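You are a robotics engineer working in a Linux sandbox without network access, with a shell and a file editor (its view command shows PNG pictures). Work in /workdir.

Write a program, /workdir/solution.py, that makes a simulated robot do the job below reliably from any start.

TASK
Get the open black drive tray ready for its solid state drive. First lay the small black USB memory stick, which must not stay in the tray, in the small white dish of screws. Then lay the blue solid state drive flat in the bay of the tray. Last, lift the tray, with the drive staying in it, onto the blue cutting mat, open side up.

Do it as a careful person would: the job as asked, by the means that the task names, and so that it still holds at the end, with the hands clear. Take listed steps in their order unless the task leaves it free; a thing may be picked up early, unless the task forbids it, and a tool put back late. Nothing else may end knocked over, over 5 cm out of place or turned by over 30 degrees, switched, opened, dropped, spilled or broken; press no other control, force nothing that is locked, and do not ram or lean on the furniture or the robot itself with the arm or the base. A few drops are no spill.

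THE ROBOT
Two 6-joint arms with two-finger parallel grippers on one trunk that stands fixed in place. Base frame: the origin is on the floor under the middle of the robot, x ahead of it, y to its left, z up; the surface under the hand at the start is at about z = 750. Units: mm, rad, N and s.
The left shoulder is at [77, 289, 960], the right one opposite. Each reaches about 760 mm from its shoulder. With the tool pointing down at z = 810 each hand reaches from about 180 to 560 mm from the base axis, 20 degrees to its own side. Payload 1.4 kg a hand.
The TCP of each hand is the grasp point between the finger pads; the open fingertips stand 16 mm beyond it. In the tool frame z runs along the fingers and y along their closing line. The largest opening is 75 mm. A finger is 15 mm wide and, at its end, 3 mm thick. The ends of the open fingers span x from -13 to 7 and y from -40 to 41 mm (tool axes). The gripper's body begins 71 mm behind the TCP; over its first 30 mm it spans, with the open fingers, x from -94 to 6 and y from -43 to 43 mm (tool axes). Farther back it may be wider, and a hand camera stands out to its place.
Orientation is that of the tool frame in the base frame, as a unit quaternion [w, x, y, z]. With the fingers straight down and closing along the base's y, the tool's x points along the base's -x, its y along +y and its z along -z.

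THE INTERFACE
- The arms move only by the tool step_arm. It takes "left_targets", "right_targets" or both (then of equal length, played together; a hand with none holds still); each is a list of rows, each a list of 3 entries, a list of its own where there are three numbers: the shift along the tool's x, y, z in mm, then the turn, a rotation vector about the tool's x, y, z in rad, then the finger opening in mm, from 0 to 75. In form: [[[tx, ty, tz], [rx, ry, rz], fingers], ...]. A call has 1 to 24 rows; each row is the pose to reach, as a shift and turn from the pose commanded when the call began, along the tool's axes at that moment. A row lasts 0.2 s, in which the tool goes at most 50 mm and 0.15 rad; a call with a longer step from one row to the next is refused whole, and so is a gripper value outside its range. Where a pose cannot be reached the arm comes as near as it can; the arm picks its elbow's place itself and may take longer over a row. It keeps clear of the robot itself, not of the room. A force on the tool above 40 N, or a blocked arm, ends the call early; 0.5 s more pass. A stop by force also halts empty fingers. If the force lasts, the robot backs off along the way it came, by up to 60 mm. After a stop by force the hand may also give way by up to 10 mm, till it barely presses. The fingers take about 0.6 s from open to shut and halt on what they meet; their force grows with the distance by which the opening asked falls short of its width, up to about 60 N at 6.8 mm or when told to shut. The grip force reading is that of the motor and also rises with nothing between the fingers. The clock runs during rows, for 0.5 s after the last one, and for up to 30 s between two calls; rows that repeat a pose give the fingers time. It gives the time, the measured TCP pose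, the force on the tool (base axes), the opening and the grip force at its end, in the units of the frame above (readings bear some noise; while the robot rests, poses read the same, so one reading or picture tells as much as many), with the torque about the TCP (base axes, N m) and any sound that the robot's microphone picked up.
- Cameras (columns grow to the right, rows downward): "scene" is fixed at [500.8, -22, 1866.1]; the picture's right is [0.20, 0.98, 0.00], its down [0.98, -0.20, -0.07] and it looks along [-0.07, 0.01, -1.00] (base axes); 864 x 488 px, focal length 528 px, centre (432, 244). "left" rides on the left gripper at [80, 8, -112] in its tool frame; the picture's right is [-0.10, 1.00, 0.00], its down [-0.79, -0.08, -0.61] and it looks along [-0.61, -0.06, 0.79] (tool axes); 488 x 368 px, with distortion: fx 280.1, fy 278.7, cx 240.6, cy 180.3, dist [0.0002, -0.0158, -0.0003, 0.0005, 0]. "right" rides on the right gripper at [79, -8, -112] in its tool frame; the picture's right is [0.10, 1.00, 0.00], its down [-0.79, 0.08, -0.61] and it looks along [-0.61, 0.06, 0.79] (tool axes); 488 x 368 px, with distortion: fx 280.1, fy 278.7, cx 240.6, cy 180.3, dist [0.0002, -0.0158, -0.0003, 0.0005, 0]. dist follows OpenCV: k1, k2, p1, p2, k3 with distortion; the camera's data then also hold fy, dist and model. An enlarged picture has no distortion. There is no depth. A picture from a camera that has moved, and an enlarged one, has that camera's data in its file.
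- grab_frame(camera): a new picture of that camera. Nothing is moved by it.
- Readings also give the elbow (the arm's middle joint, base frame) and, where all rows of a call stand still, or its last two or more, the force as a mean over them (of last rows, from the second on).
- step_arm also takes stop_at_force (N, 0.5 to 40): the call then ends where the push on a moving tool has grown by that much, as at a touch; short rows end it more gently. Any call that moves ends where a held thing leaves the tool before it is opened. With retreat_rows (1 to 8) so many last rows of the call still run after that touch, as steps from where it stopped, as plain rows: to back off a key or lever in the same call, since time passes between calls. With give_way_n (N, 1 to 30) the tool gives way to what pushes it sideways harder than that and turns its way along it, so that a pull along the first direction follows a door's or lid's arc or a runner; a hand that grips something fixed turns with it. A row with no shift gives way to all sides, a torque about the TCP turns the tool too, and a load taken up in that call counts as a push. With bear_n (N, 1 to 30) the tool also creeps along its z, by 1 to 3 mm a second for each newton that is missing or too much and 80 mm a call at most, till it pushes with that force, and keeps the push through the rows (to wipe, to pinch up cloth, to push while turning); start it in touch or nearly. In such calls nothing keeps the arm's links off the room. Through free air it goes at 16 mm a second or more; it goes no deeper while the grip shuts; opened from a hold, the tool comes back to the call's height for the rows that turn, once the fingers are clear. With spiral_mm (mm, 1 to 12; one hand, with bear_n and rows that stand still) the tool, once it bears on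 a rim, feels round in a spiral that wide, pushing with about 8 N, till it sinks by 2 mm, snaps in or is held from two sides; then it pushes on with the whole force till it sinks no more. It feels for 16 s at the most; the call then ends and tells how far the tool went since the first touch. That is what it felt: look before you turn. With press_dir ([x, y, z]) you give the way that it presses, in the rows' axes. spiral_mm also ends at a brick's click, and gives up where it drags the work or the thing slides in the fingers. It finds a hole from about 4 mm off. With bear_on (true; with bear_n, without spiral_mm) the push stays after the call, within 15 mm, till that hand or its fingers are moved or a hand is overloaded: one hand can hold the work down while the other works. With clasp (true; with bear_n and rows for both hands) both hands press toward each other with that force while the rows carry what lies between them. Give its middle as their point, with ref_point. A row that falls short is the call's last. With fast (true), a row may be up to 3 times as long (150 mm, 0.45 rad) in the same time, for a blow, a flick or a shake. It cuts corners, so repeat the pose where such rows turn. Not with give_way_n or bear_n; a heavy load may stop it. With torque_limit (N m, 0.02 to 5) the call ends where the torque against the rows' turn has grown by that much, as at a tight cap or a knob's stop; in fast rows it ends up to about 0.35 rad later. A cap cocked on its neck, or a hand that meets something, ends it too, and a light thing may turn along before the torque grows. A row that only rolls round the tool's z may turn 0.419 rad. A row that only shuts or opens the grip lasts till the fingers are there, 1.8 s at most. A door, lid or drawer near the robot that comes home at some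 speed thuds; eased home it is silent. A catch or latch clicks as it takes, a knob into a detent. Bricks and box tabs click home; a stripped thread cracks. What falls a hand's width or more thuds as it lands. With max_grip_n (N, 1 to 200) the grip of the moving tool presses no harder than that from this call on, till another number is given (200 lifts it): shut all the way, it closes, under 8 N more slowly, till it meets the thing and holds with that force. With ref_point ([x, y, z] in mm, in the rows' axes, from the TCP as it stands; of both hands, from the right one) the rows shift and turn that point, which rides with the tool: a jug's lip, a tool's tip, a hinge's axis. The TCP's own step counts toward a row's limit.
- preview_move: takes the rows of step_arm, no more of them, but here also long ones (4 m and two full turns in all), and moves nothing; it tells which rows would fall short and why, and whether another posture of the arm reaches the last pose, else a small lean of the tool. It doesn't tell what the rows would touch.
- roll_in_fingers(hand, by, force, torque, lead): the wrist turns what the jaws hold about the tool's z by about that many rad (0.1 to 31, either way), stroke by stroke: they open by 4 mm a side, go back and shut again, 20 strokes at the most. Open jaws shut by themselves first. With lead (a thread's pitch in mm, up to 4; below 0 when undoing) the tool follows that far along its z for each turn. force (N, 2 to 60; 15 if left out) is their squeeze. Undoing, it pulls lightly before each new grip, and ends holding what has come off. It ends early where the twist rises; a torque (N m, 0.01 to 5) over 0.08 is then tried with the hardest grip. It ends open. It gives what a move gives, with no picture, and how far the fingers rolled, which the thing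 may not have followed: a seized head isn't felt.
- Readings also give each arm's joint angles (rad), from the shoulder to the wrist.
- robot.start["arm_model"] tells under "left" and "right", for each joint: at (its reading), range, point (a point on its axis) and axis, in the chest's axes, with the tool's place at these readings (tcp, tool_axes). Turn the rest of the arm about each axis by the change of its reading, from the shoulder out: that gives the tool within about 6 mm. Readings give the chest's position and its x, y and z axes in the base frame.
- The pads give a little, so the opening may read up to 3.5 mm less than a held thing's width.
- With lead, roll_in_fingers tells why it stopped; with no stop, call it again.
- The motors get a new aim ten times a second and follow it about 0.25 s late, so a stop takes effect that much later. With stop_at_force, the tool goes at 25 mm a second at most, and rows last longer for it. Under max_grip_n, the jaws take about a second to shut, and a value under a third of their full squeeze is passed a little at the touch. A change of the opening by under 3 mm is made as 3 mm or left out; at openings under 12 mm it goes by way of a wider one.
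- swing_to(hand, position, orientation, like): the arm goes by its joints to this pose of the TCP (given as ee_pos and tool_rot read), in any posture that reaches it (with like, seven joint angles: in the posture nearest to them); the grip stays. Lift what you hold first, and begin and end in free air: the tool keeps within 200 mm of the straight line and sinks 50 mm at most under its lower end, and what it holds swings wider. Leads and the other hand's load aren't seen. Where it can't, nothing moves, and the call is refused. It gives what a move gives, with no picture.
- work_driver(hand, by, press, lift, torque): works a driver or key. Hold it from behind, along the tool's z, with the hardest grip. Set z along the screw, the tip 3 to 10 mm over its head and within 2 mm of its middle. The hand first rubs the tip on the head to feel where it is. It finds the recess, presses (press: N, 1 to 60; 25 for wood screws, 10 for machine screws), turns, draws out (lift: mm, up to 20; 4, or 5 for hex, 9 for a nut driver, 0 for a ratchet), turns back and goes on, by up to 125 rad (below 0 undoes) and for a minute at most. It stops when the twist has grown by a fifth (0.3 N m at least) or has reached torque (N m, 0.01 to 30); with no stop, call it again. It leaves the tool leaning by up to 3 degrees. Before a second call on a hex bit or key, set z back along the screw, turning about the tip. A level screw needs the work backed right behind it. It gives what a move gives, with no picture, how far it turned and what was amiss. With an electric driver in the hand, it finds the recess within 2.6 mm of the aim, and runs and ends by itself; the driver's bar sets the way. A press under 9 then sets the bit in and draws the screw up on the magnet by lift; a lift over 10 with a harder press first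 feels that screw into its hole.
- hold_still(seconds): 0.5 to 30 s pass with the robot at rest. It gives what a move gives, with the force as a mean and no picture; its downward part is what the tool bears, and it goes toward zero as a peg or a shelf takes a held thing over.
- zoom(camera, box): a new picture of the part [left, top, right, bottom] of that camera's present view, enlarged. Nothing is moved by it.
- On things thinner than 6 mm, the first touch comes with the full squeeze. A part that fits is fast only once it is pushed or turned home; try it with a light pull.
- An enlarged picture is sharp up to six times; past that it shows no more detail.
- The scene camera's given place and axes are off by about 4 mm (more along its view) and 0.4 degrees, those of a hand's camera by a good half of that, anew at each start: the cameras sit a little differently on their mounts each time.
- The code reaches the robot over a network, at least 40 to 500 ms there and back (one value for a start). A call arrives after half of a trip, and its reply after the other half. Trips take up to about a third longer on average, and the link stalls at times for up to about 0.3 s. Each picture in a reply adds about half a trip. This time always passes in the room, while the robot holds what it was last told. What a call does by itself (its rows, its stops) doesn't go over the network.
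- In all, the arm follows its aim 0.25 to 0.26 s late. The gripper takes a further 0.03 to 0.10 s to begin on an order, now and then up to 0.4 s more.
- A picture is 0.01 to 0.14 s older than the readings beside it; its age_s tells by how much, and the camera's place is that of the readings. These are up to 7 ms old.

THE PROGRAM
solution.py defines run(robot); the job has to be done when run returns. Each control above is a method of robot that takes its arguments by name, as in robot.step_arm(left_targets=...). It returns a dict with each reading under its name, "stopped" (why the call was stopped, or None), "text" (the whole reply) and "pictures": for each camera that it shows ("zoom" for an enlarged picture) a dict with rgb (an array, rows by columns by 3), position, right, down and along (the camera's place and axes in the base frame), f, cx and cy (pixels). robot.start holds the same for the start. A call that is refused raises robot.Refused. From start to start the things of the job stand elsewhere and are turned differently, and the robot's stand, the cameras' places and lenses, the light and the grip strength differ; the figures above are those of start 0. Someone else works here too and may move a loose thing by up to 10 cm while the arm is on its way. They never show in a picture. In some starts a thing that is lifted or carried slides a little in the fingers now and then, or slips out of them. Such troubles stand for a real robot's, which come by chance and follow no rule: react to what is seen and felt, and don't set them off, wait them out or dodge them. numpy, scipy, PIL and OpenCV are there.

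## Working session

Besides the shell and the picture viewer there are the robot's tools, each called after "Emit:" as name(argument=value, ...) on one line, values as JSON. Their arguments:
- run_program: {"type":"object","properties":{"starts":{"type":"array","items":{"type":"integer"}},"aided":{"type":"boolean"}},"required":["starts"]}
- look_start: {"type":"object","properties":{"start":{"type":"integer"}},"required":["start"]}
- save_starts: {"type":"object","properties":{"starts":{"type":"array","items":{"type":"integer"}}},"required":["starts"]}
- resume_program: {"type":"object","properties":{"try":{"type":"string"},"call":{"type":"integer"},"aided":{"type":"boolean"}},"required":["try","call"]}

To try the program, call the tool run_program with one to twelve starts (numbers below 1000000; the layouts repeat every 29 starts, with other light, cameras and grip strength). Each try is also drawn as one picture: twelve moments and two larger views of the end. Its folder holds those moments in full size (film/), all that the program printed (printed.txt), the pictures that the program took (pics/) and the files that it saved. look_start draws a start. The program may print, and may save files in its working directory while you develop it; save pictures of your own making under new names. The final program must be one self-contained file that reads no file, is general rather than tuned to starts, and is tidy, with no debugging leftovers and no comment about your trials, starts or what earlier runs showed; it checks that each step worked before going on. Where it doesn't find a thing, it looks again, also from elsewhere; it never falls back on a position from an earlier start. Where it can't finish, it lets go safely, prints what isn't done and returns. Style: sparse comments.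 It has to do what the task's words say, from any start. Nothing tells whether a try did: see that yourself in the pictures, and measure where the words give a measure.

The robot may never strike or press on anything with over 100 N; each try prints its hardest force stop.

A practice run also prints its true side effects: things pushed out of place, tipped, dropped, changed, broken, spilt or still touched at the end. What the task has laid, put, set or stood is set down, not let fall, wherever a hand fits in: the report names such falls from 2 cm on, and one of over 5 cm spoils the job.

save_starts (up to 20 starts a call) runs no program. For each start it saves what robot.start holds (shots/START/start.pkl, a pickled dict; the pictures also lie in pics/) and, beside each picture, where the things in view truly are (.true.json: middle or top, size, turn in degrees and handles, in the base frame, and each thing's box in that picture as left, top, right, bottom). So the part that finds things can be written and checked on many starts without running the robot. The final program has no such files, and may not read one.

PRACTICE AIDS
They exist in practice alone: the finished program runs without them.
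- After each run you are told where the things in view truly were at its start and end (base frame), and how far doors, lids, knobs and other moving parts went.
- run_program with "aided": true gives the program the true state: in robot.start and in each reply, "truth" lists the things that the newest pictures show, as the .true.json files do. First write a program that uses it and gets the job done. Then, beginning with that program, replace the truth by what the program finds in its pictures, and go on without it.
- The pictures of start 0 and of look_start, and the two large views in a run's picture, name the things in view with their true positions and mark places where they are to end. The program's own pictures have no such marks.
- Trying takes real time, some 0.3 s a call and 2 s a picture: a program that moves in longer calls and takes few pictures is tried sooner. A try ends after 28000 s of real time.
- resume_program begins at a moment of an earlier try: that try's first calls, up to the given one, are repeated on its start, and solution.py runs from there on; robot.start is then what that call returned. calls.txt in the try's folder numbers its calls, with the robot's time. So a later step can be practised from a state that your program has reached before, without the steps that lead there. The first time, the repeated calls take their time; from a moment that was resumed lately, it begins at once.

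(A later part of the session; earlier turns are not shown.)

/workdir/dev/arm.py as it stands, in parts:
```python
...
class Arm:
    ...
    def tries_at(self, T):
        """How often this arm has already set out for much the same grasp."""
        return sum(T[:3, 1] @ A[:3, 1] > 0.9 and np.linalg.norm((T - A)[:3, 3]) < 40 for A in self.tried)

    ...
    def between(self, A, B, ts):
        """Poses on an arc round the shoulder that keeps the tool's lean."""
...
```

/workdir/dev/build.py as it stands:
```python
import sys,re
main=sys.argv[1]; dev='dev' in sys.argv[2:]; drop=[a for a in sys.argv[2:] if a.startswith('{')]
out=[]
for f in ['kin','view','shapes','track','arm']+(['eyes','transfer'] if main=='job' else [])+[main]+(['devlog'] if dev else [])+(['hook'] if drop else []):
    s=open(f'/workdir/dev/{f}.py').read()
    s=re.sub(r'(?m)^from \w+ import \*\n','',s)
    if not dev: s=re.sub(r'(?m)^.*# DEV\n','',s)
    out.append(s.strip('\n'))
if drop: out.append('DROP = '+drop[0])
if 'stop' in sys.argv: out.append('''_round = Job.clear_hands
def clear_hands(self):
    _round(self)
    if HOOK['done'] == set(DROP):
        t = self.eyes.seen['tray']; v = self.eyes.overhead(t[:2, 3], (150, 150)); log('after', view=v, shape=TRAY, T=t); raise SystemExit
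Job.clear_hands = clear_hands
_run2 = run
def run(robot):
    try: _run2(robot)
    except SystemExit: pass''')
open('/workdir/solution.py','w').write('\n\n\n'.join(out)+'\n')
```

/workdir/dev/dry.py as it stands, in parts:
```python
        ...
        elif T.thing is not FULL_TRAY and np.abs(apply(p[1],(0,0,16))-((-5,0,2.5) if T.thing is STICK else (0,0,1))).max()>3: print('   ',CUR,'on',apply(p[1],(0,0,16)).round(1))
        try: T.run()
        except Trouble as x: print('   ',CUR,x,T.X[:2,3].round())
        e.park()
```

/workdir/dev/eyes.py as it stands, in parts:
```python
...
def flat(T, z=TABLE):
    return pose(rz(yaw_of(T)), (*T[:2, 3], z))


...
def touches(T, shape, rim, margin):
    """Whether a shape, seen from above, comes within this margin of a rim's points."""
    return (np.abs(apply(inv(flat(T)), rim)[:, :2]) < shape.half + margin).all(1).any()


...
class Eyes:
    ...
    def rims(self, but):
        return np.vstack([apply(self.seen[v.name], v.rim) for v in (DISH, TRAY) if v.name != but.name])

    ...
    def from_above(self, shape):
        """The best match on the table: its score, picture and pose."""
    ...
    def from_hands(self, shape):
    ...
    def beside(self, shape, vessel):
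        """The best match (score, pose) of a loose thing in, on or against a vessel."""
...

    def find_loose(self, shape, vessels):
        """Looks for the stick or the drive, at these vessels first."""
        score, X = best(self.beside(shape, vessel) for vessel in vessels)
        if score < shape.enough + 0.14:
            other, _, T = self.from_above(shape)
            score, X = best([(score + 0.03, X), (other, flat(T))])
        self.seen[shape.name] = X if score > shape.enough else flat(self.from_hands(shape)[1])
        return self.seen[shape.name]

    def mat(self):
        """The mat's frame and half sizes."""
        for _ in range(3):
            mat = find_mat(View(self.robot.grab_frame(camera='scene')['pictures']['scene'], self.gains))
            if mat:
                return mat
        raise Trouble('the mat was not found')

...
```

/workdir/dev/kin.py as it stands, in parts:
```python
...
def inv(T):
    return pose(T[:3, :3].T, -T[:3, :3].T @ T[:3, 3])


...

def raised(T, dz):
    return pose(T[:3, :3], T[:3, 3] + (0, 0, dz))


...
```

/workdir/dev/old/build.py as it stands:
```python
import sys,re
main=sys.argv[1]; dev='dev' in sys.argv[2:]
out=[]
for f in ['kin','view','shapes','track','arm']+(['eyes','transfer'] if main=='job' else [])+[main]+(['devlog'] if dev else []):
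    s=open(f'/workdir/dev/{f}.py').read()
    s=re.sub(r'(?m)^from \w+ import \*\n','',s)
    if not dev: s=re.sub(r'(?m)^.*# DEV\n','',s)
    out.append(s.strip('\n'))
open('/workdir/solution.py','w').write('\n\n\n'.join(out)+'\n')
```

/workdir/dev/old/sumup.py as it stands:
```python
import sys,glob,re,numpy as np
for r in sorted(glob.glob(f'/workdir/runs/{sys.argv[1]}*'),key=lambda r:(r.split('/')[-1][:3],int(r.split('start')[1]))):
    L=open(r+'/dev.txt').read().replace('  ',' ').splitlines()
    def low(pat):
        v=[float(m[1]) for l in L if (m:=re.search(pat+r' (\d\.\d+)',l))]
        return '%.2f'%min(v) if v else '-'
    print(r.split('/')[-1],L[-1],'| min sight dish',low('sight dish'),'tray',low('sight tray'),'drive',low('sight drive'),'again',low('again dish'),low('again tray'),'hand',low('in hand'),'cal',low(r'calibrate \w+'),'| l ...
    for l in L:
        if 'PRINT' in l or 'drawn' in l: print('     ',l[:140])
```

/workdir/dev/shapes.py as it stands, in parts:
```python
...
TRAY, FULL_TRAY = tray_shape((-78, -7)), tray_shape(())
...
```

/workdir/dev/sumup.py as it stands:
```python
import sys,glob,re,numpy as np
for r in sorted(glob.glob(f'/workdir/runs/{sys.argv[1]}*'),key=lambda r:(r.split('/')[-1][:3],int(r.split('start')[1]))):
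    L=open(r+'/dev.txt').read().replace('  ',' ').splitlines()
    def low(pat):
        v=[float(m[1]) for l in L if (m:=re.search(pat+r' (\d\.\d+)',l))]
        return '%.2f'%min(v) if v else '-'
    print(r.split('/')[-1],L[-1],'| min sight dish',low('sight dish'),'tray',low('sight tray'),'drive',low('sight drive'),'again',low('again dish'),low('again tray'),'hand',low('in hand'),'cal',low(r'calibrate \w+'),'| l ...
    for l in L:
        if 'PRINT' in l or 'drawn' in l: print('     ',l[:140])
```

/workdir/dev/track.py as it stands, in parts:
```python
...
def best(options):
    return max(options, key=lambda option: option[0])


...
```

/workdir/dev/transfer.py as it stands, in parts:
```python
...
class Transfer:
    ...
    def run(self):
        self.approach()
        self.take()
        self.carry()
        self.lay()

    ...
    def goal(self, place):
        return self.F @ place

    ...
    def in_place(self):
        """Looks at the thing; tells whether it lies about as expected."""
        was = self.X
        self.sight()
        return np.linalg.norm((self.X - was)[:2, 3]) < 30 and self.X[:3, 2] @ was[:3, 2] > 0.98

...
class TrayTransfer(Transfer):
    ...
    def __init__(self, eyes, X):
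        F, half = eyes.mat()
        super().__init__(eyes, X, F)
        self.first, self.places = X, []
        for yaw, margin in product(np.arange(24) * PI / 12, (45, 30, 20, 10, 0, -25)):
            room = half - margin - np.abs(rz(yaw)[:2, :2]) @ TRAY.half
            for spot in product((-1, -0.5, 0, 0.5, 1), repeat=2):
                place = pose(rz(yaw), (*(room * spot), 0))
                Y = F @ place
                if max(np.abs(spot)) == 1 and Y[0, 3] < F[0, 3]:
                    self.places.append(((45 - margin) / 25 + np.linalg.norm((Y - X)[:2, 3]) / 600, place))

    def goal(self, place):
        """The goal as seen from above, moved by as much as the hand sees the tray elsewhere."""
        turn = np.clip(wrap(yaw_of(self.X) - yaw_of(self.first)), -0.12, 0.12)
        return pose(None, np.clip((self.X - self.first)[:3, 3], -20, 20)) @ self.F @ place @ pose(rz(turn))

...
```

View /workdir/dev/a.png

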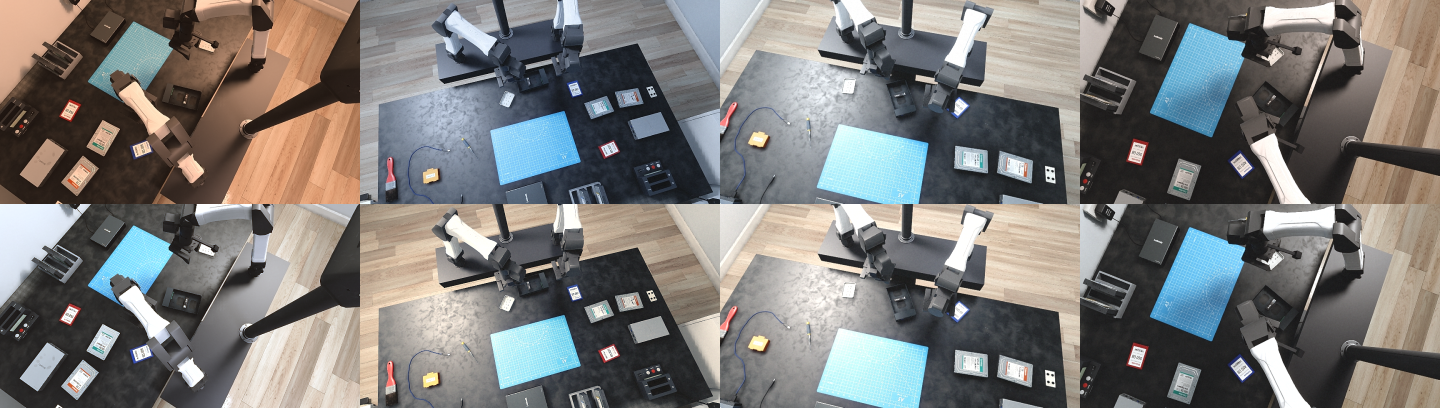

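Emit:
run_program(starts=[1021,1016,1029,1033,1056,1048,1059,1028,1040,1001], aided=true)

```text
start 1021: the program ran to its end; ended at 260 s after 147 calls; force stops 0; side effects: none; picture: runs/026_start1021/film.png
truly, at the start (base frame, mm): usb stick middle [288.0, -10.0, 759.0], turned 106.0 degrees; white screw dish top [338.0, -349.0, 751.0], turned 10.0 degrees; solid state drive middle [347.0, 326.0, 753.0], turned 51.0 degrees; black enclosure tray bay top [291.0, -8.0, 755.0], turned 16.0 degrees; enclosure tray middle [307.0, -4.0, 766.0], turned 16.0 degrees; blue cutting mat top [650.0, -50.0, 753.0], turned -90.0 degrees; drive screw middle [361.0, -337.0, 755.0], turned 98.0 degrees; drive screw middle [344.0, -338.0, 754.0], turned -137.0 degrees; drive screw middle [331.0, -345.0, 754.0], turned -148.0 degrees; drive screw middle [310.0, -345.0, 755.0], turned 37.0 degrees; screw dish middle [338.0, -349.0, 756.0], turned 10.0 degrees; drive screw middle [365.0, -351.0, 754.0], turned 147.0 degrees; drive screw middle [352.0, -353.0, 754.0], turned -95.0 degrees; drive screw middle [333.0, -358.0, 755.0], turned 48.0 degrees; drive screw middle [313.0, -362.0, 754.0], turned 119.0 degrees; hard drive middle [535.0, 375.0, 763.0], turned -86.0 degrees
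truly, at the end (base frame, mm): usb stick middle [337.0, -349.0, 762.0], turned 9.0 degrees; white screw dish top [338.0, -349.0, 751.0], turned 10.0 degrees; solid state drive middle [591.0, -123.0, 761.0], turned -90.0 degrees; black enclosure tray bay top [591.0, -122.0, 758.0], turned -90.0 degrees; enclosure tray middle [591.0, -138.0, 769.0], turned -90.0 degrees; blue cutting mat top [650.0, -50.0, 753.0], turned -90.0 degrees; drive screw middle [333.0, -358.0, 755.0], turned 48.0 degrees; screw dish middle [338.0, -349.0, 756.0], turned 10.0 degrees; drive screw middle [365.0, -351.0, 754.0], turned 147.0 degrees; hard drive middle [525.0, 570.0, 763.0], turned -95.0 degrees; hard drive middle [535.0, 375.0, 763.0], turned -86.0 degrees; square usb plug middle [546.0, -531.0, 756.0], turned 160.0 degrees; screwdriver middle [574.0, -398.0, 757.0], turned -153.0 degrees; plastic backing card middle [520.0, 735.0, 750.0], turned 0.0 degrees
the left arm stopped short: stopped in row 6 (left hand): the held thing left the tool; the commanded pose is now the measured one

start 1016: the program ran to its end; ended at 264 s after 142 calls; force stops 0; side effects: none; picture: runs/026_start1016/film.png
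truly, at the start (base frame, mm): usb stick middle [264.0, 64.0, 759.0], turned -177.0 degrees; white screw dish top [342.0, -90.0, 751.0], turned 144.0 degrees; solid state drive middle [381.0, 328.0, 753.0], turned -178.0 degrees; black enclosure tray bay top [264.0, 68.0, 755.0], turned 93.0 degrees; enclosure tray middle [263.0, 84.0, 766.0], turned 93.0 degrees; blue cutting mat top [650.0, 0.0, 753.0], turned -90.0 degrees; drive screw middle [325.0, -69.0, 754.0], turned -79.0 degrees; drive screw middle [318.0, -82.0, 755.0], turned -128.0 degrees; drive screw middle [335.0, -78.0, 754.0], turned 39.0 degrees; screw dish middle [342.0, -90.0, 756.0], turned 144.0 degrees; drive screw middle [352.0, -87.0, 755.0], turned -178.0 degrees; drive screw middle [358.0, -113.0, 755.0], turned 171.0 degrees; drive screw middle [369.0, -99.0, 754.0], turned -107.0 degrees; black enclosure power switch middle [251.0, 178.0, 767.0], turned to -12.0 degrees (shut -12.0, open 12.0); hard drive middle [535.0, 425.0, 763.0], turned -86.0 degrees; cutting mat middle [649.0, 1.0, 751.0], turned -90.0 degrees
truly, at the end (base frame, mm): usb stick middle [342.0, -88.0, 762.0], turned 144.0 degrees; white screw dish top [342.0, -90.0, 751.0], turned 144.0 degrees; solid state drive middle [613.0, -70.0, 761.0], turned 1.0 degrees; black enclosure tray bay top [612.0, -70.0, 758.0], turned 1.0 degrees; enclosure tray middle [628.0, -70.0, 769.0], turned 1.0 degrees; blue cutting mat top [650.0, 0.0, 753.0], turned -90.0 degrees; hard drive middle [535.0, 425.0, 763.0], turned -86.0 degrees; hard drive middle [525.0, 620.0, 763.0], turned -95.0 degrees; square usb plug middle [546.0, -481.0, 756.0], turned 160.0 degrees; screwdriver middle [574.0, -348.0, 757.0], turned -153.0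 degrees
truly, parts that move: black enclosure power switch turns from -12 (shut) to 12 (open) degrees: -12 at the start, -12 to -12 on the way, -12 at the end; screw box lid turns from 0 (shut) to 150 (open) degrees: -0 at the start, -0 to -0 on the way, -0 at the end; grey enclosure power switch turns from -12 (shut) to 12 (open) degrees: -12 at the start, -12 to -12 on the way, -12 at the end
the left arm stopped short: stopped in row 7 (left hand): the held thing left the tool; the commanded pose is now the measured one

start 1029: the program ran to its end; ended at 174 s after 238 calls; force stops 0; side effects: none; picture: runs/026_start1029/film.png
truly, at the start (base frame, mm): usb stick middle [283.0, 36.0, 759.0], turned 119.0 degrees; white screw dish top [288.0, -241.0, 751.0], turned -172.0 degrees; solid state drive middle [284.0, 343.0, 753.0], turned -33.0 degrees; black enclosure tray bay top [286.0, 38.0, 755.0], turned 29.0 degrees; enclosure tray middle [300.0, 46.0, 766.0], turned 29.0 degrees; blue cutting mat top [650.0, 0.0, 753.0], turned -90.0 degrees; drive screw middle [293.0, -232.0, 755.0], turned -134.0 degrees; drive screw middle [313.0, -229.0, 754.0], turned -63.0 degrees; drive screw middle [274.0, -237.0, 754.0], turned 83.0 degrees; drive screw middle [261.0, -238.0, 754.0], turned -35.0 degrees; screw dish middle [288.0, -241.0, 756.0], turned -172.0 degrees; drive screw middle [294.0, -245.0, 754.0], turned 31.0 degrees; drive screw middle [265.0, -252.0, 755.0], turned -83.0 degrees; drive screw middle [282.0, -252.0, 754.0], turned 41.0 degrees; drive screw middle [315.0, -246.0, 755.0], turned -144.0 degrees; hard drive middle [535.0, 425.0, 763.0], turned -86.0 degrees
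truly, at the end (base frame, mm): usb stick middle [284.0, -243.0, 762.0], turned 8.0 degrees; white screw dish top [288.0, -241.0, 751.0], turned -172.0 degrees; solid state drive middle [284.0, 343.0, 753.0], turned -33.0 degrees; black enclosure tray bay top [286.0, 38.0, 755.0], turned 29.0 degrees; enclosure tray middle [300.0, 46.0, 766.0], turned 29.0 degrees; blue cutting mat top [650.0, 0.0, 753.0], turned -90.0 degrees; drive screw middle [261.0, -238.0, 754.0], turned -35.0 degrees; screw dish middle [288.0, -241.0, 756.0], turned -172.0 degrees; drive screw middle [274.0, -237.0, 754.0], turned 83.0 degrees; drive screw middle [315.0, -246.0, 755.0], turned -144.0 degrees; drive screw middle [293.0, -232.0, 755.0], turned -134.0 degrees; drive screw middle [313.0, -229.0, 754.0], turned -63.0 degrees; hard drive middle [535.0, 425.0, 763.0], turned -86.0 degrees; hard drive middle [525.0, 620.0, 763.0], turned -95.0 degrees; square usb plug middle [546.0, -481.0, 756.0], turned 160.0 degrees; screwdriver middle [574.0, -348.0, 757.0], turned -153.0 degrees
there is no room for the fingers at the stick
there is no room for the fingers at the stick
there is no room for the fingers at the stick
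there is no room for the fingers at the stick
there is no room for the fingers at the stick
there is no room for the fingers at the stick
there is no room for the fingers at the stick
there is no room for the fingers at the stick
there is no room for the fingers at the stick
there is no room for the fingers at the stick
there is no room for the fingers at the stick
there is no room for the fingers at the stick
there is no room for the fingers at the stick
Not done: the USB stick is not in the dish
Not done: the drive is not in the bay
Not done: the tray is not on the mat

start 1033: the program ran to its end; ended at 169 s after 124 calls; force stops 0; side effects: none; picture: runs/026_start1033/film.png
truly, at the start (base frame, mm): usb stick middle [316.0, -70.0, 759.0], turned -109.0 degrees; white screw dish top [383.0, -267.0, 751.0], turned -116.0 degrees; solid state drive middle [336.0, 233.0, 753.0], turned -28.0 degrees; black enclosure tray bay top [312.0, -68.0, 755.0], turned 161.0 degrees; enclosure tray middle [297.0, -63.0, 766.0], turned 161.0 degrees; blue cutting mat top [650.0, -50.0, 753.0], turned -90.0 degrees; drive screw middle [378.0, -258.0, 755.0], turned -78.0 degrees; drive screw middle [402.0, -247.0, 755.0], turned -88.0 degrees; screw dish middle [383.0, -267.0, 756.0], turned -116.0 degrees; drive screw middle [372.0, -276.0, 754.0], turned 139.0 degrees; drive screw middle [388.0, -278.0, 754.0], turned 97.0 degrees; drive screw middle [366.0, -288.0, 754.0], turned 21.0 degrees; drive screw middle [379.0, -292.0, 755.0], turned -27.0 degrees; black enclosure power switch middle [205.0, -39.0, 767.0], turned to -12.0 degrees (shut -12.0, open 12.0); screwdriver middle [574.0, -398.0, 757.0], turned -153.0 degrees; cutting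 mat middle [649.0, -49.0, 751.0], turned -90.0 degrees
truly, at the end (base frame, mm): usb stick middle [382.0, -271.0, 762.0], turned -118.0 degrees; white screw dish top [383.0, -267.0, 751.0], turned -116.0 degrees; solid state drive middle [587.0, -149.0, 761.0], turned -89.0 degrees; black enclosure tray bay top [586.0, -149.0, 758.0], turned 91.0 degrees; enclosure tray middle [586.0, -133.0, 769.0], turned 91.0 degrees; blue cutting mat top [650.0, -50.0, 753.0], turned -90.0 degrees; screw dish middle [383.0, -267.0, 756.0], turned -116.0 degrees; drive screw middle [402.0, -247.0, 755.0], turned -89.0 degrees; hard drive middle [525.0, 570.0, 763.0], turned -95.0 degrees; square usb plug middle [546.0, -531.0, 756.0], turned 160.0 degrees; hard drive middle [535.0, 375.0, 763.0], turned -86.0 degrees; screwdriver middle [574.0, -398.0, 757.0], turned -153.0 degrees
truly, parts that move: black enclosure power switch turns from -12 (shut) to 12 (open) degrees: -12 at the start, -12 to -12 on the way, -12 at the end; grey enclosure power switch turns from -12 (shut) to 12 (open) degrees: -12 at the start, -12 to -12 on the way, -12 at the end; screw box lid turns from 0 (shut) to 150 (open) degrees: -0 at the start, -0 to -0 on the way, -0 at the end

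start 1056: the program ran to its end; ended at 192 s after 132 calls; force stops 0; side effects: none; picture: runs/026_start1056/film.png
truly, at the start (base frame, mm): usb stick middle [337.0, 77.0, 759.0], turned -75.0 degrees; white screw dish top [268.0, -162.0, 751.0], turned 92.0 degrees; solid state drive middle [275.0, 280.0, 753.0], turned 48.0 degrees; black enclosure tray bay top [334.0, 76.0, 755.0], turned -165.0 degrees; enclosure tray middle [318.0, 72.0, 766.0], turned -165.0 degrees; blue cutting mat top [650.0, 0.0, 753.0], turned -90.0 degrees; drive screw middle [273.0, -136.0, 754.0], turned -131.0 degrees; drive screw middle [260.0, -138.0, 755.0], turned -179.0 degrees; black enclosure power switch middle [229.0, 40.0, 767.0], turned to -12.0 degrees (shut -12.0, open 12.0); drive screw middle [274.0, -149.0, 754.0], turned -13.0 degrees; drive screw middle [258.0, -155.0, 754.0], turned -55.0 degrees; screw dish middle [268.0, -162.0, 756.0], turned 92.0 degrees; drive screw middle [277.0, -168.0, 755.0], turned 130.0 degrees; drive screw middle [263.0, -168.0, 754.0], turned -65.0 degrees; drive screw middle [260.0, -189.0, 755.0], turned 120.0 degrees; drive screw middle [278.0, -188.0, 754.0], turned -159.0 degrees
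truly, at the end (base frame, mm): usb stick middle [267.0, -164.0, 762.0], turned -88.0 degrees; white screw dish top [268.0, -162.0, 751.0], turned 92.0 degrees; solid state drive middle [592.0, 71.0, 761.0], turned -90.0 degrees; black enclosure tray bay top [591.0, 70.0, 758.0], turned 90.0 degrees; enclosure tray middle [591.0, 87.0, 769.0], turned 90.0 degrees; blue cutting mat top [650.0, 0.0, 753.0], turned -90.0 degrees; hard drive middle [535.0, 425.0, 763.0], turned -86.0 degrees; hard drive middle [525.0, 620.0, 763.0], turned -95.0 degrees; square usb plug middle [546.0, -481.0, 756.0], turned 160.0 degrees; screw dish middle [268.0, -162.0, 756.0], turned 92.0 degrees; screwdriver middle [574.0, -348.0, 757.0], turned -153.0 degrees
truly, parts that move: black enclosure power switch turns from -12 (shut) to 12 (open) degrees: -12 at the start, -12 to -12 on the way, -12 at the end; grey enclosure power switch turns from -12 (shut) to 12 (open) degrees: -12 at the start, -12 to -12 on the way, -12 at the end
the drive has been moved

start 1048: the program ran to its end; ended at 228 s after 139 calls; force stops 0; side effects: none; picture: runs/026_start1048/film.png
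truly, at the start (base frame, mm): usb stick middle [285.0, -69.0, 759.0], turned 142.0 degrees; white screw dish top [366.0, -305.0, 751.0], turned -79.0 degrees; solid state drive middle [292.0, 202.0, 753.0], turned -51.0 degrees; black enclosure tray bay top [287.0, -66.0, 755.0], turned 52.0 degrees; enclosure tray middle [297.0, -53.0, 766.0], turned 52.0 degrees; blue cutting mat top [650.0, -100.0, 753.0], turned -90.0 degrees; screw dish middle [366.0, -305.0, 756.0], turned -79.0 degrees; hard drive middle [535.0, 325.0, 763.0], turned -86.0 degrees; cutting mat middle [649.0, -99.0, 751.0], turned -90.0 degrees
truly, at the end (base frame, mm): usb stick middle [363.0, -298.0, 762.0], turned 101.0 degrees; white screw dish top [366.0, -305.0, 751.0], turned -79.0 degrees; solid state drive middle [587.0, -223.0, 761.0], turned -90.0 degrees; black enclosure tray bay top [588.0, -222.0, 758.0], turned 90.0 degrees; enclosure tray middle [588.0, -206.0, 769.0], turned 90.0 degrees; blue cutting mat top [650.0, -100.0, 753.0], turned -90.0 degrees; drive screw middle [378.0, -328.0, 755.0], turned 9.0 degrees; screw dish middle [366.0, -305.0, 756.0], turned -79.0 degrees; hard drive middle [525.0, 520.0, 763.0], turned -95.0 degrees; square usb plug middle [546.0, -581.0, 756.0], turned 160.0 degrees; screwdriver middle [574.0, -448.0, 757.0], turned -153.0 degrees; plastic backing card middle [520.0, 685.0, 750.0], turned 0.0 degrees; hard drive middle [535.0, 325.0, 763.0], turned -86.0 degrees
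truly, parts that move: grey enclosure power switch turns from -12 (shut) to 12 (open) degrees: -12 at the start, -12 to -12 on the way, -12 at the end; black enclosure power switch turns from -12 (shut) to 12 (open) degrees: -12 at the start, -12 to -12 on the way, -12 at the end; screw box lid turns from 0 (shut) to 150 (open) degrees: -0 at the start, -0 to -0 on the way, -0 at the end
the drive is not where it was

start 1059: the program ran to its end; ended at 168 s after 112 calls; force stops 0; side effects: none; picture: runs/026_start1059/film.png
truly, at the start (base frame, mm): usb stick middle [387.0, -59.0, 759.0], turned 21.0 degrees; white screw dish top [329.0, -287.0, 751.0], turned 47.0 degrees; solid state drive middle [367.0, 110.0, 753.0], turned -72.0 degrees; black enclosure tray bay top [388.0, -63.0, 755.0], turned -69.0 degrees; enclosure tray middle [394.0, -78.0, 766.0], turned -69.0 degrees; blue cutting mat top [700.0, -100.0, 753.0], turned -90.0 degrees; drive screw middle [327.0, -275.0, 754.0], turned -100.0 degrees; drive screw middle [340.0, -264.0, 755.0], turned 135.0 degrees; drive screw middle [321.0, -288.0, 754.0], turned -111.0 degrees; screw dish middle [329.0, -287.0, 756.0], turned 47.0 degrees; screwdriver middle [624.0, -448.0, 757.0], turned -153.0 degrees
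truly, at the end (base frame, mm): usb stick middle [329.0, -287.0, 762.0], turned 44.0 degrees; white screw dish top [329.0, -287.0, 751.0], turned 47.0 degrees; solid state drive middle [610.0, -201.0, 761.0], turned -89.0 degrees; black enclosure tray bay top [609.0, -200.0, 758.0], turned -90.0 degrees; enclosure tray middle [609.0, -216.0, 769.0], turned -90.0 degrees; blue cutting mat top [700.0, -100.0, 753.0], turned -90.0 degrees; drive screw middle [321.0, -288.0, 754.0], turned -111.0 degrees; screw dish middle [329.0, -287.0, 756.0], turned 47.0 degrees; drive screw middle [327.0, -275.0, 754.0], turned -102.0 degrees; drive screw middle [340.0, -264.0, 755.0], turned 135.0 degrees; hard drive middle [575.0, 520.0, 763.0], turned -95.0 degrees; screwdriver middle [624.0, -448.0, 757.0], turned -153.0 degrees; square usb plug middle [596.0, -581.0, 756.0], turned 160.0 degrees; hard drive middle [585.0, 325.0, 763.0], turned -86.0 degrees
truly, parts that move: black enclosure power switch turns from -12 (shut) to 12 (open) degrees: -12 at the start, -12 to -12 on the way, -12 at the end
the left arm stopped short: stopped in row 3 (left hand): the held thing left the tool; the commanded pose is now the measured one

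start 1028: the program ran to its end; ended at 180 s after 126 calls; force stops 0; side effects: none; picture: runs/026_start1028/film.png
truly, at the start (base frame, mm): usb stick middle [380.0, 113.0, 759.0], turned 98.0 degrees; white screw dish top [365.0, -209.0, 751.0], turned 90.0 degrees; solid state drive middle [341.0, 297.0, 753.0], turned 56.0 degrees; black enclosure tray bay top [384.0, 114.0, 755.0], turned 8.0 degrees; enclosure tray middle [400.0, 116.0, 766.0], turned 8.0 degrees; blue cutting mat top [700.0, 0.0, 753.0], turned -90.0 degrees; drive screw middle [358.0, -185.0, 755.0], turned 178.0 degrees; drive screw middle [372.0, -183.0, 754.0], turned -133.0 degrees; drive screw middle [371.0, -196.0, 754.0], turned -15.0 degrees; screw dish middle [365.0, -209.0, 756.0], turned 90.0 degrees; drive screw middle [360.0, -215.0, 754.0], turned -68.0 degrees; drive screw middle [373.0, -215.0, 755.0], turned 128.0 degrees; drive screw middle [356.0, -235.0, 755.0], turned 117.0 degrees; drive screw middle [373.0, -236.0, 754.0], turned -161.0 degrees; hard drive middle [585.0, 425.0, 763.0], turned -86.0 degrees; cutting mat middle [699.0, 1.0, 751.0], turned -90.0 degrees
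truly, at the end (base frame, mm): usb stick middle [365.0, -210.0, 762.0], turned 88.0 degrees; white screw dish top [365.0, -209.0, 751.0], turned 90.0 degrees; solid state drive middle [617.0, 93.0, 761.0], turned 91.0 degrees; black enclosure tray bay top [616.0, 93.0, 758.0], turned 91.0 degrees; enclosure tray middle [616.0, 109.0, 769.0], turned 91.0 degrees; blue cutting mat top [700.0, 0.0, 753.0], turned -90.0 degrees; screw dish middle [365.0, -209.0, 756.0], turned 90.0 degrees; hard drive middle [585.0, 425.0, 763.0], turned -86.0 degrees; hard drive middle [575.0, 620.0, 763.0], turned -95.0 degrees; square usb plug middle [596.0, -481.0, 756.0], turned 160.0 degrees
the drive has been moved

start 1040: the program ran to its end; ended at 315 s after 202 calls; force stops 0; side effects: none; picture: runs/026_start1040/film.png
truly, at the start (base frame, mm): usb stick middle [415.0, -56.0, 759.0], turned -2.0 degrees; white screw dish top [294.0, -277.0, 751.0], turned 86.0 degrees; solid state drive middle [234.0, 197.0, 753.0], turned 60.0 degrees; black enclosure tray bay top [415.0, -60.0, 755.0], turned -92.0 degrees; enclosure tray middle [414.0, -76.0, 766.0], turned -92.0 degrees; blue cutting mat top [650.0, -50.0, 753.0], turned -90.0 degrees; black enclosure power switch middle [419.0, -171.0, 767.0], turned to -12.0 degrees (shut -12.0, open 12.0); drive screw middle [302.0, -251.0, 754.0], turned -138.0 degrees; screw dish middle [294.0, -277.0, 756.0], turned 86.0 degrees; screwdriver middle [574.0, -398.0, 757.0], turned -153.0 degrees; square usb plug middle [546.0, -531.0, 756.0], turned 160.0 degrees; cutting mat middle [649.0, -49.0, 751.0], turned -90.0 degrees
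truly, at the end (base frame, mm): usb stick middle [293.0, -278.0, 762.0], turned 85.0 degrees; white screw dish top [294.0, -277.0, 751.0], turned 86.0 degrees; solid state drive middle [605.0, -123.0, 761.0], turned 92.0 degrees; black enclosure tray bay top [595.0, -118.0, 758.0], turned -90.0 degrees; enclosure tray middle [595.0, -134.0, 769.0], turned -90.0 degrees; blue cutting mat top [651.0, -50.0, 753.0], turned -90.0 degrees; screw dish middle [294.0, -277.0, 756.0], turned 86.0 degrees; drive screw middle [302.0, -251.0, 754.0], turned -138.0 degrees; square usb plug middle [546.0, -531.0, 756.0], turned 160.0 degrees; hard drive middle [535.0, 375.0, 763.0], turned -86.0 degrees; screwdriver middle [574.0, -398.0, 757.0], turned -153.0 degrees
truly, parts that move: black enclosure power switch turns from -12 (shut) to 12 (open) degrees: -12 at the start, -12 to -12 on the way, -12 at the end; screw box lid turns from 0 (shut) to 150 (open) degrees: -0 at the start, -0 to -0 on the way, -0 at the end
the right arm stopped short: stopped in row 7 (right hand): the held thing left the tool; the commanded pose is now the measured one
the right arm stopped short: stopped in row 8 (right hand): the held thing left the tool; the commanded pose is now the measured one
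the right arm stopped short: stopped in row 6 (right hand): the held thing left the tool; the commanded pose is now the measured one

start 1001: the program ran to its end; ended at 235 s after 139 calls; force stops 0; side effects: none; picture: runs/026_start1001/film.png
truly, at the start (base frame, mm): usb stick middle [387.0, -59.0, 759.0], turned 21.0 degrees; white screw dish top [329.0, -287.0, 751.0], turned 47.0 degrees; solid state drive middle [367.0, 110.0, 753.0], turned -72.0 degrees; black enclosure tray bay top [388.0, -63.0, 755.0], turned -69.0 degrees; enclosure tray middle [394.0, -78.0, 766.0], turned -69.0 degrees; blue cutting mat top [700.0, -100.0, 753.0], turned -90.0 degrees; drive screw middle [340.0, -264.0, 755.0], turned 135.0 degrees; drive screw middle [327.0, -275.0, 754.0], turned -100.0 degrees; drive screw middle [321.0, -288.0, 754.0], turned -111.0 degrees; screw dish middle [329.0, -287.0, 756.0], turned 47.0 degrees; drive screw middle [331.0, -297.0, 755.0], turned 85.0 degrees; drive screw middle [305.0, -300.0, 755.0], turned 74.0 degrees; drive screw middle [317.0, -312.0, 754.0], turned 156.0 degrees; screwdriver middle [624.0, -448.0, 757.0], turned -153.0 degrees
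truly, at the end (base frame, mm): usb stick middle [328.0, -287.0, 762.0], turned 45.0 degrees; white screw dish top [329.0, -287.0, 751.0], turned 47.0 degrees; solid state drive middle [612.0, -206.0, 761.0], turned -89.0 degrees; black enclosure tray bay top [613.0, -206.0, 758.0], turned -89.0 degrees; enclosure tray middle [614.0, -222.0, 769.0], turned -89.0 degrees; blue cutting mat top [700.0, -100.0, 753.0], turned -90.0 degrees; drive screw middle [331.0, -297.0, 755.0], turned 85.0 degrees; screw dish middle [329.0, -287.0, 756.0], turned 47.0 degrees; drive screw middle [327.0, -275.0, 754.0], turned -102.0 degrees; drive screw middle [340.0, -264.0, 755.0], turned 135.0 degrees; hard drive middle [575.0, 520.0, 763.0], turned -95.0 degrees; screwdriver middle [624.0, -448.0, 757.0], turned -153.0 degrees; square usb plug middle [596.0, -581.0, 756.0], turned 160.0 degrees
```

```bash
cd /workdir/dev; python3 sumup.py 023 | cut -c1-170
```

```text
(no output)
```

```bash
cd /workdir/dev; python3 sumup.py 026 | cut -c1-150 | grep -v "no room\|Not done"; grep -v -E "drift" ../runs/026_start1029/dev.txt | awk '$1>=24 && $1<=62' | cut -c1-140; python3 show.py 026_start1029 'stick|dish' 42-52
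```

```text
026_start1001 139 230s cpu 23 | min sight dish 0.92 tray 0.78 drive 0.96 again 0.90 0.75 hand 0.74 cal 0.88 | lowers 10 hovers 6 plans 4 sweeps 0
026_start1016 142 260s cpu 22 | min sight dish 0.93 tray 0.78 drive 0.99 again 0.78 0.78 hand 0.69 cal 0.83 | lowers 9 hovers 7 plans 5 sweeps 0
      66 110s PRINT the left arm stopped short: stopped in row 7 (left hand): the held thing left the tool; the commanded pose is now the measured
026_start1021 147 255s cpu 22 | min sight dish 0.91 tray 0.80 drive 0.99 again 0.87 0.80 hand 0.64 cal 0.85 | lowers 9 hovers 9 plans 4 sweeps 0
      69 119s PRINT the left arm stopped short: stopped in row 6 (left hand): the held thing left the tool; the commanded pose is now the measured
026_start1028 126 177s cpu 22 | min sight dish 0.91 tray 0.77 drive 0.34 again 0.89 0.85 hand 0.68 cal 0.87 | lowers 8 hovers 5 plans 4 sweeps 0
      63 88s PRINT the drive has been moved
026_start1029 238 71s cpu 90 | min sight dish 0.87 tray 0.86 drive - again 0.88 - hand 0.70 cal 0.77 | lowers 3 hovers 2 plans 1 sweeps 0
026_start1033 124 165s cpu 19 | min sight dish 0.90 tray 0.78 drive 0.97 again 0.88 0.74 hand 0.74 cal 0.85 | lowers 8 hovers 6 plans 3 sweeps 0
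026_start1040 202 311s cpu 37 | min sight dish 0.92 tray 0.79 drive 0.95 again 0.91 0.76 hand 0.75 cal 0.86 | lowers 12 hovers 8 plans 11 sweeps 0
      65 102s drawn [219.6 205. 771.9] [-4.9 3.  4.7]
      115 175s PRINT the right arm stopped short: stopped in row 7 (right hand): the held thing left the tool; the commanded pose is now the measu
      141 216s PRINT the right arm stopped short: stopped in row 8 (right hand): the held thing left the tool; the commanded pose is now the measu
      163 252s PRINT the right arm stopped short: stopped in row 6 (right hand): the held thing left the tool; the commanded pose is now the measu
026_start1048 139 223s cpu 24 | min sight dish 0.92 tray 0.76 drive 0.14 again 0.86 0.66 hand 0.66 cal 0.83 | lowers 8 hovers 5 plans 4 sweeps 0
      64 98s PRINT the drive is not where it was
026_start1056 132 189s cpu 21 | min sight dish 0.88 tray 0.89 drive 0.29 again 0.91 0.81 hand 0.78 cal 0.87 | lowers 8 hovers 5 plans 4 sweeps 0
      63 88s PRINT the drive has been moved
026_start1059 112 164s cpu 19 | min sight dish 0.92 tray 0.78 drive 0.95 again 0.90 0.67 hand 0.72 cal 0.86 | lowers 7 hovers 6 plans 3 sweeps 0
      79 108s PRINT the left arm stopped short: stopped in row 3 (left hand): the held thing left the tool; the commanded pose is now the measured
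25 36s sight tray 0.88 shift [-0.2  0.7  0. ] tilt [ 0.3 -0.1] @[309.3  37.6 752.3] 30.7
26 36s inside stick 0.66 [-20.    0.3   5. ] tilt [0. 0.] True @[292.1  27.5 757.3] 119.8
26 36s miss 12 [-0.8 -0.9  0.2] z 757.3
27 38s lower [ 0.9 -1.  -0.1]
28 41s gap 17.5
29 43s gap 17.5
30 43s in hand 0.8 [ 0.9 -0.   3.9] [-0.   1.6 -0.3] @[291.6  26.1 797.6] 119.4
32 54s gap 17.5
33 54s in hand 0.78 [ 0.7 -0.   0.2] [-0.2  1.7  0.1] @[ 289.7 -245.4  798. ] 9.7
34 54s again dish 0.88 shift [-0.9  0.6  0.1] @[ 286.9 -244.6  753.7] 9.9
36 55s again dish 0.89 shift [-0.5  0.7 -0.5] @[ 286.4 -243.9  753.2] 10.0
37 57s lower [-2.1 -0.3 -1.8]
37 57s gap 17.5
38 57s in hand 0.7 [ 0.5  0.1 -0.5] [ 0.1 -0.2  0.1] @[ 284.8 -243.5  774.7] 10.3
39 57s again dish 0.89 shift [-0.8  0.1 -0.4] @[ 285.6 -243.7  752.8] 10.1
41 59s lower [-2.3 -0.1 -1.4]
42 60s touch 3.9548685099990735 0.9 [ 276.9 -246.   774.6]
43 61s touch 3 3.6 [ 276.8 -245.1  774.3]
44 62s gap 17.5
49 71s area dish [ 288. -245.] 0.72 @[ 299.3 -240.7  764. ] 8.4
50 71s area dish [ 288. -245.] 0.74 @[ 298.2 -241.6  761.5] 8.5
51 71s close dish 0.73 @[ 300.1 -240.1  765.6] 8.5
52 71s area dish [ 390 -330] 0.72 @[ 297.1 -242.4  759.5] 8.6
53 71s close dish 0.73 @[ 299.9 -240.3  765.2] 8.4
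54 71s area dish [390   0] 0.02 @[329.5  83.7 751.2] 29.2
55 71s area dish [660   0] 0.0 @[544.5 191.  733.2] 0.4
56 71s area dish [390 330] 0.43 @[523.8 467.3 747.7] 4.6
57 71s area tray [309.  38.] 0.93 @[304.5  41.5 750.3] 29.4
57 71s beside stick dish 0.62 [-5.  -0.3  5. ] @[ 295.2 -241.2  770.6] 8.0
58 71s resting stick 0.55 [-5.  -1.1  5.1] tilt [-0.  0.] @[ 295.3 -242.   770.6] 9.5
58 71s beside stick tray 0.56 [-66.1   2.7   5. ] @[245.6  11.4 755.1] 124.6
59 71s area stick [ 284. -244.] 0.63 @[ 283.  -251.4  744.3] 8.7
60 71s area stick [ 284. -244.] 0.66 @[ 284.8 -250.1  747.9] 8.8
61 71s close stick 0.63 @[ 282.2 -252.   742.8] 8.6
61 71s PRINT there is no room for the fingers at the stick
62 71s area dish [ 300. -240.] 0.73 @[ 299.3 -240.7  764.1] 8.4
4
```

View /workdir/dev/a.png

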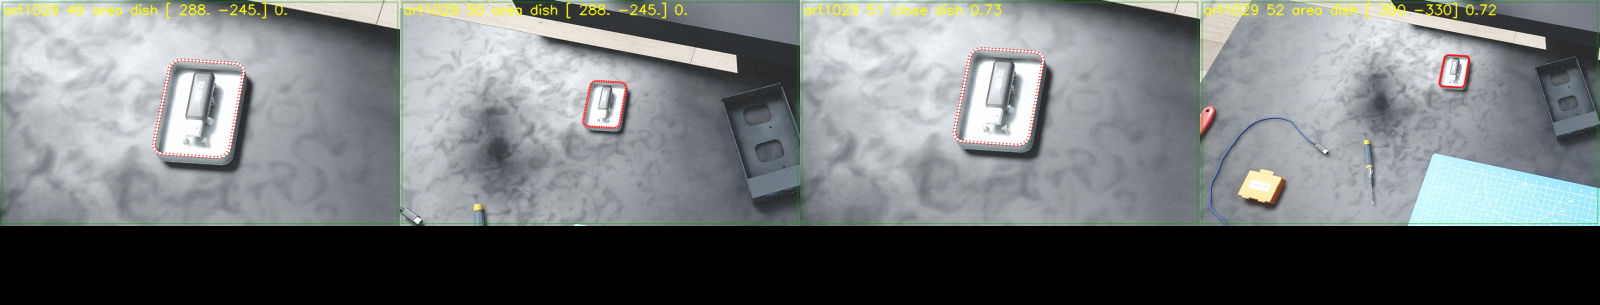

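```bash
cd /workdir/dev; python3 - <<'E'
s=open('eyes.py').read()
a=s.index('    def find_loose('); b=s.index('    def mat(')
s=s[:a]+'''    def find_loose(self, shape, vessels):
        """Looks for the stick or the drive, at these vessels first; where it was last seen, less proof will do."""
        found = [self.beside(shape, vessel) for vessel in vessels]
        if best(found)[0] < shape.enough + 0.14:
            score, _, T = self.from_above(shape)
            same = [X for _, X in found if apart(X, T) < 25 and abs(X[:3, 0] @ T[:3, 0]) > 0.95]
            found.append((score - 0.03, same[0] if same else flat(T)))
        last = self.seen.get(shape.name)
        score, X = best((score + 0.1 * (last is not None and apart(X, last) < 25), X) for score, X in found)
        self.seen[shape.name] = X if score > shape.enough else flat(self.from_hands(shape)[1])
        return self.seen[shape.name]

'''+s[b:]
open('eyes.py','w').write(s)
s=open('kin.py').read()
s=s.replace('''def raised(T, dz):''','''def apart(A, B):
    return np.linalg.norm((A - B)[:2, 3])


def raised(T, dz):''')
open('kin.py','w').write(s)
s=open('transfer.py').read()
s=s.replace("np.linalg.norm((self.X - was)[:2, 3]) < 30","apart(self.X, was) < 30").replace("np.linalg.norm((Y - X)[:2, 3]) / 600","apart(Y, X) / 600")
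open('transfer.py','w').write(s)
s=open('arm.py').read()
s=s.replace("np.linalg.norm((T - A)[:3, 3]) < 40","apart(T, A) < 40")
open('arm.py','w').write(s)
s=open('dry.py').read()
s=s.replace("        try: T.run()\n","""        if p and T.thing is FULL_TRAY:
            way=p[0].between(raised(T.X@p[1],30),raised(T.goal(p[2])@p[1],30),np.linspace(0,1,21)); n=sum(touches(W@inv(p[1]),TRAY,e.rims(TRAY),0) for W in way)
            if n: print('   ',CUR,p[0].side,'over dish',n,'/21')
        try: T.run()
""")
open('dry.py','w').write(s)
E
python3 dry.py 0; grep -v drift ../runs/026_start1040/dev.txt | grep -E "plan tray|area tray|close tray|in hand|PRINT|drive tray" | tail -24 | cut -c1-150
```

```text
    (3, 'stick') on [8. 0. 4.]
    (5, 'drive') on [-31.   -0.    1.5]
    (7, 'drive') no plan [213. 172.]
       contact left -0.95 [0. 1. 7.] [-0.2   0.   -0.98] -44 [83. -0.  0.]
       contact left -0.95 [0. 1. 7.] [-0.2   0.   -0.98] -44 [83. -0.  0.]
    (25, 'drive') no plan [234. 197.]
       contact left -0.2 [ 0. 52.  5.] [-0.34  0.19 -0.92] -30 [ 33. -19.   0.]
       contact left -0.2 [ 0. 52.  5.] [-0.34  0.19 -0.92] -30 [ 33. -19.   0.]
    (28, 'park') park/park left room 0.03 ease 0.12 big 0.74 [230. 500. 980.]
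101 150s beside drive tray 1.0 [-16.7   1.2   5. ] @[414.9 -62.2 758.9] 88.3
103 150s plan tray right 1.18 pitch 15 on [ -1.  -52.   16.5] at [361. -80. 782.] 88 to [ 596. -140.  753.] -90 ease 1.0
113 171s in hand 0.8 [-0.4 -0.3 -0.5] [-0.6  0.2  0. ] @[408.1 -78.8 775.5] -91.5
115 175s PRINT the right arm stopped short: stopped in row 7 (right hand): the held thing left the tool; the commanded pose is now the measured one
122 188s area tray [497. -91.] 0.57 @[470.7 -84.1 753.6] -90.0
123 188s area tray [497. -91.] 0.77 @[446.8 -84.8 752.1] -89.9
124 188s close tray 0.73 @[446.4 -83.9 754. ] -89.8
125 188s beside drive tray 0.98 [-10.9  12.5   5. ] @[458.9 -73.  759.1] 85.9
128 188s plan tray right 1.46 pitch 15 on [ -1.  -52.   16.5] at [394. -87. 782.] 90 to [ 597. -140.  753.] -90 ease 1.0
139 212s in hand 0.8 [-1.2 -0.2 -0.7] [-0.3  0.5 -0.2] @[441.3 -82.7 774.9] -89.1
141 216s PRINT the right arm stopped short: stopped in row 8 (right hand): the held thing left the tool; the commanded pose is now the measured one
148 229s area tray [ 545. -107.] 0.57 @[508.4 -93.4 755.2] -90.4
149 229s area tray [ 545. -107.] 0.76 @[495.6 -94.8 751.4] -90.2
150 229s close tray 0.74 @[495.8 -93.3 755. ] -90.3
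151 229s beside drive tray 0.98 [-10.5  11.6   4.9] @[507.5 -82.8 760. ] 89.3
154 229s plan tray right 1.12 pitch 15 on [ -1.  -52.   16.5] at [444. -96. 782.] 90 to [ 598. -140.  753.] -90 ease 1.0
163 252s PRINT the right arm stopped short: stopped in row 6 (right hand): the held thing left the tool; the commanded pose is now the measured one
170 266s area tray [496. -90.] 0.71 @[488.8 -96.1 755. ] -90.1
171 266s beside drive tray 0.98 [-10.5   9.5   5. ] @[498.3 -85.5 760. ] 91.5
174 266s plan tray right 1.33 pitch 8 on [ -0.6 -52.   15.8] at [437. -98. 782.] 90 to [ 598. -140.  753.] -90 ease 0.96
184 287s in hand 0.83 [ 1.6 -0.5  1.5] [-0.5  0.2  0. ] @[480.7 -95.6 773.6] -88.6
187 291s in hand 0.82 [ 0.1 -0.1  0.1] [-0.2  0.   0. ] @[ 595.  -135.9  781. ] -89.0
199 311s area tray [ 596. -135.] 0.81 @[ 593.8 -137.   757.3] -89.9
200 311s beside drive tray 0.99 [-10.4   9.6   5. ] @[ 603.4 -126.6  762.3] 91.4
```

```bash
cd /workdir/dev; python3 build.py job dev
```

```text
(no output)
```

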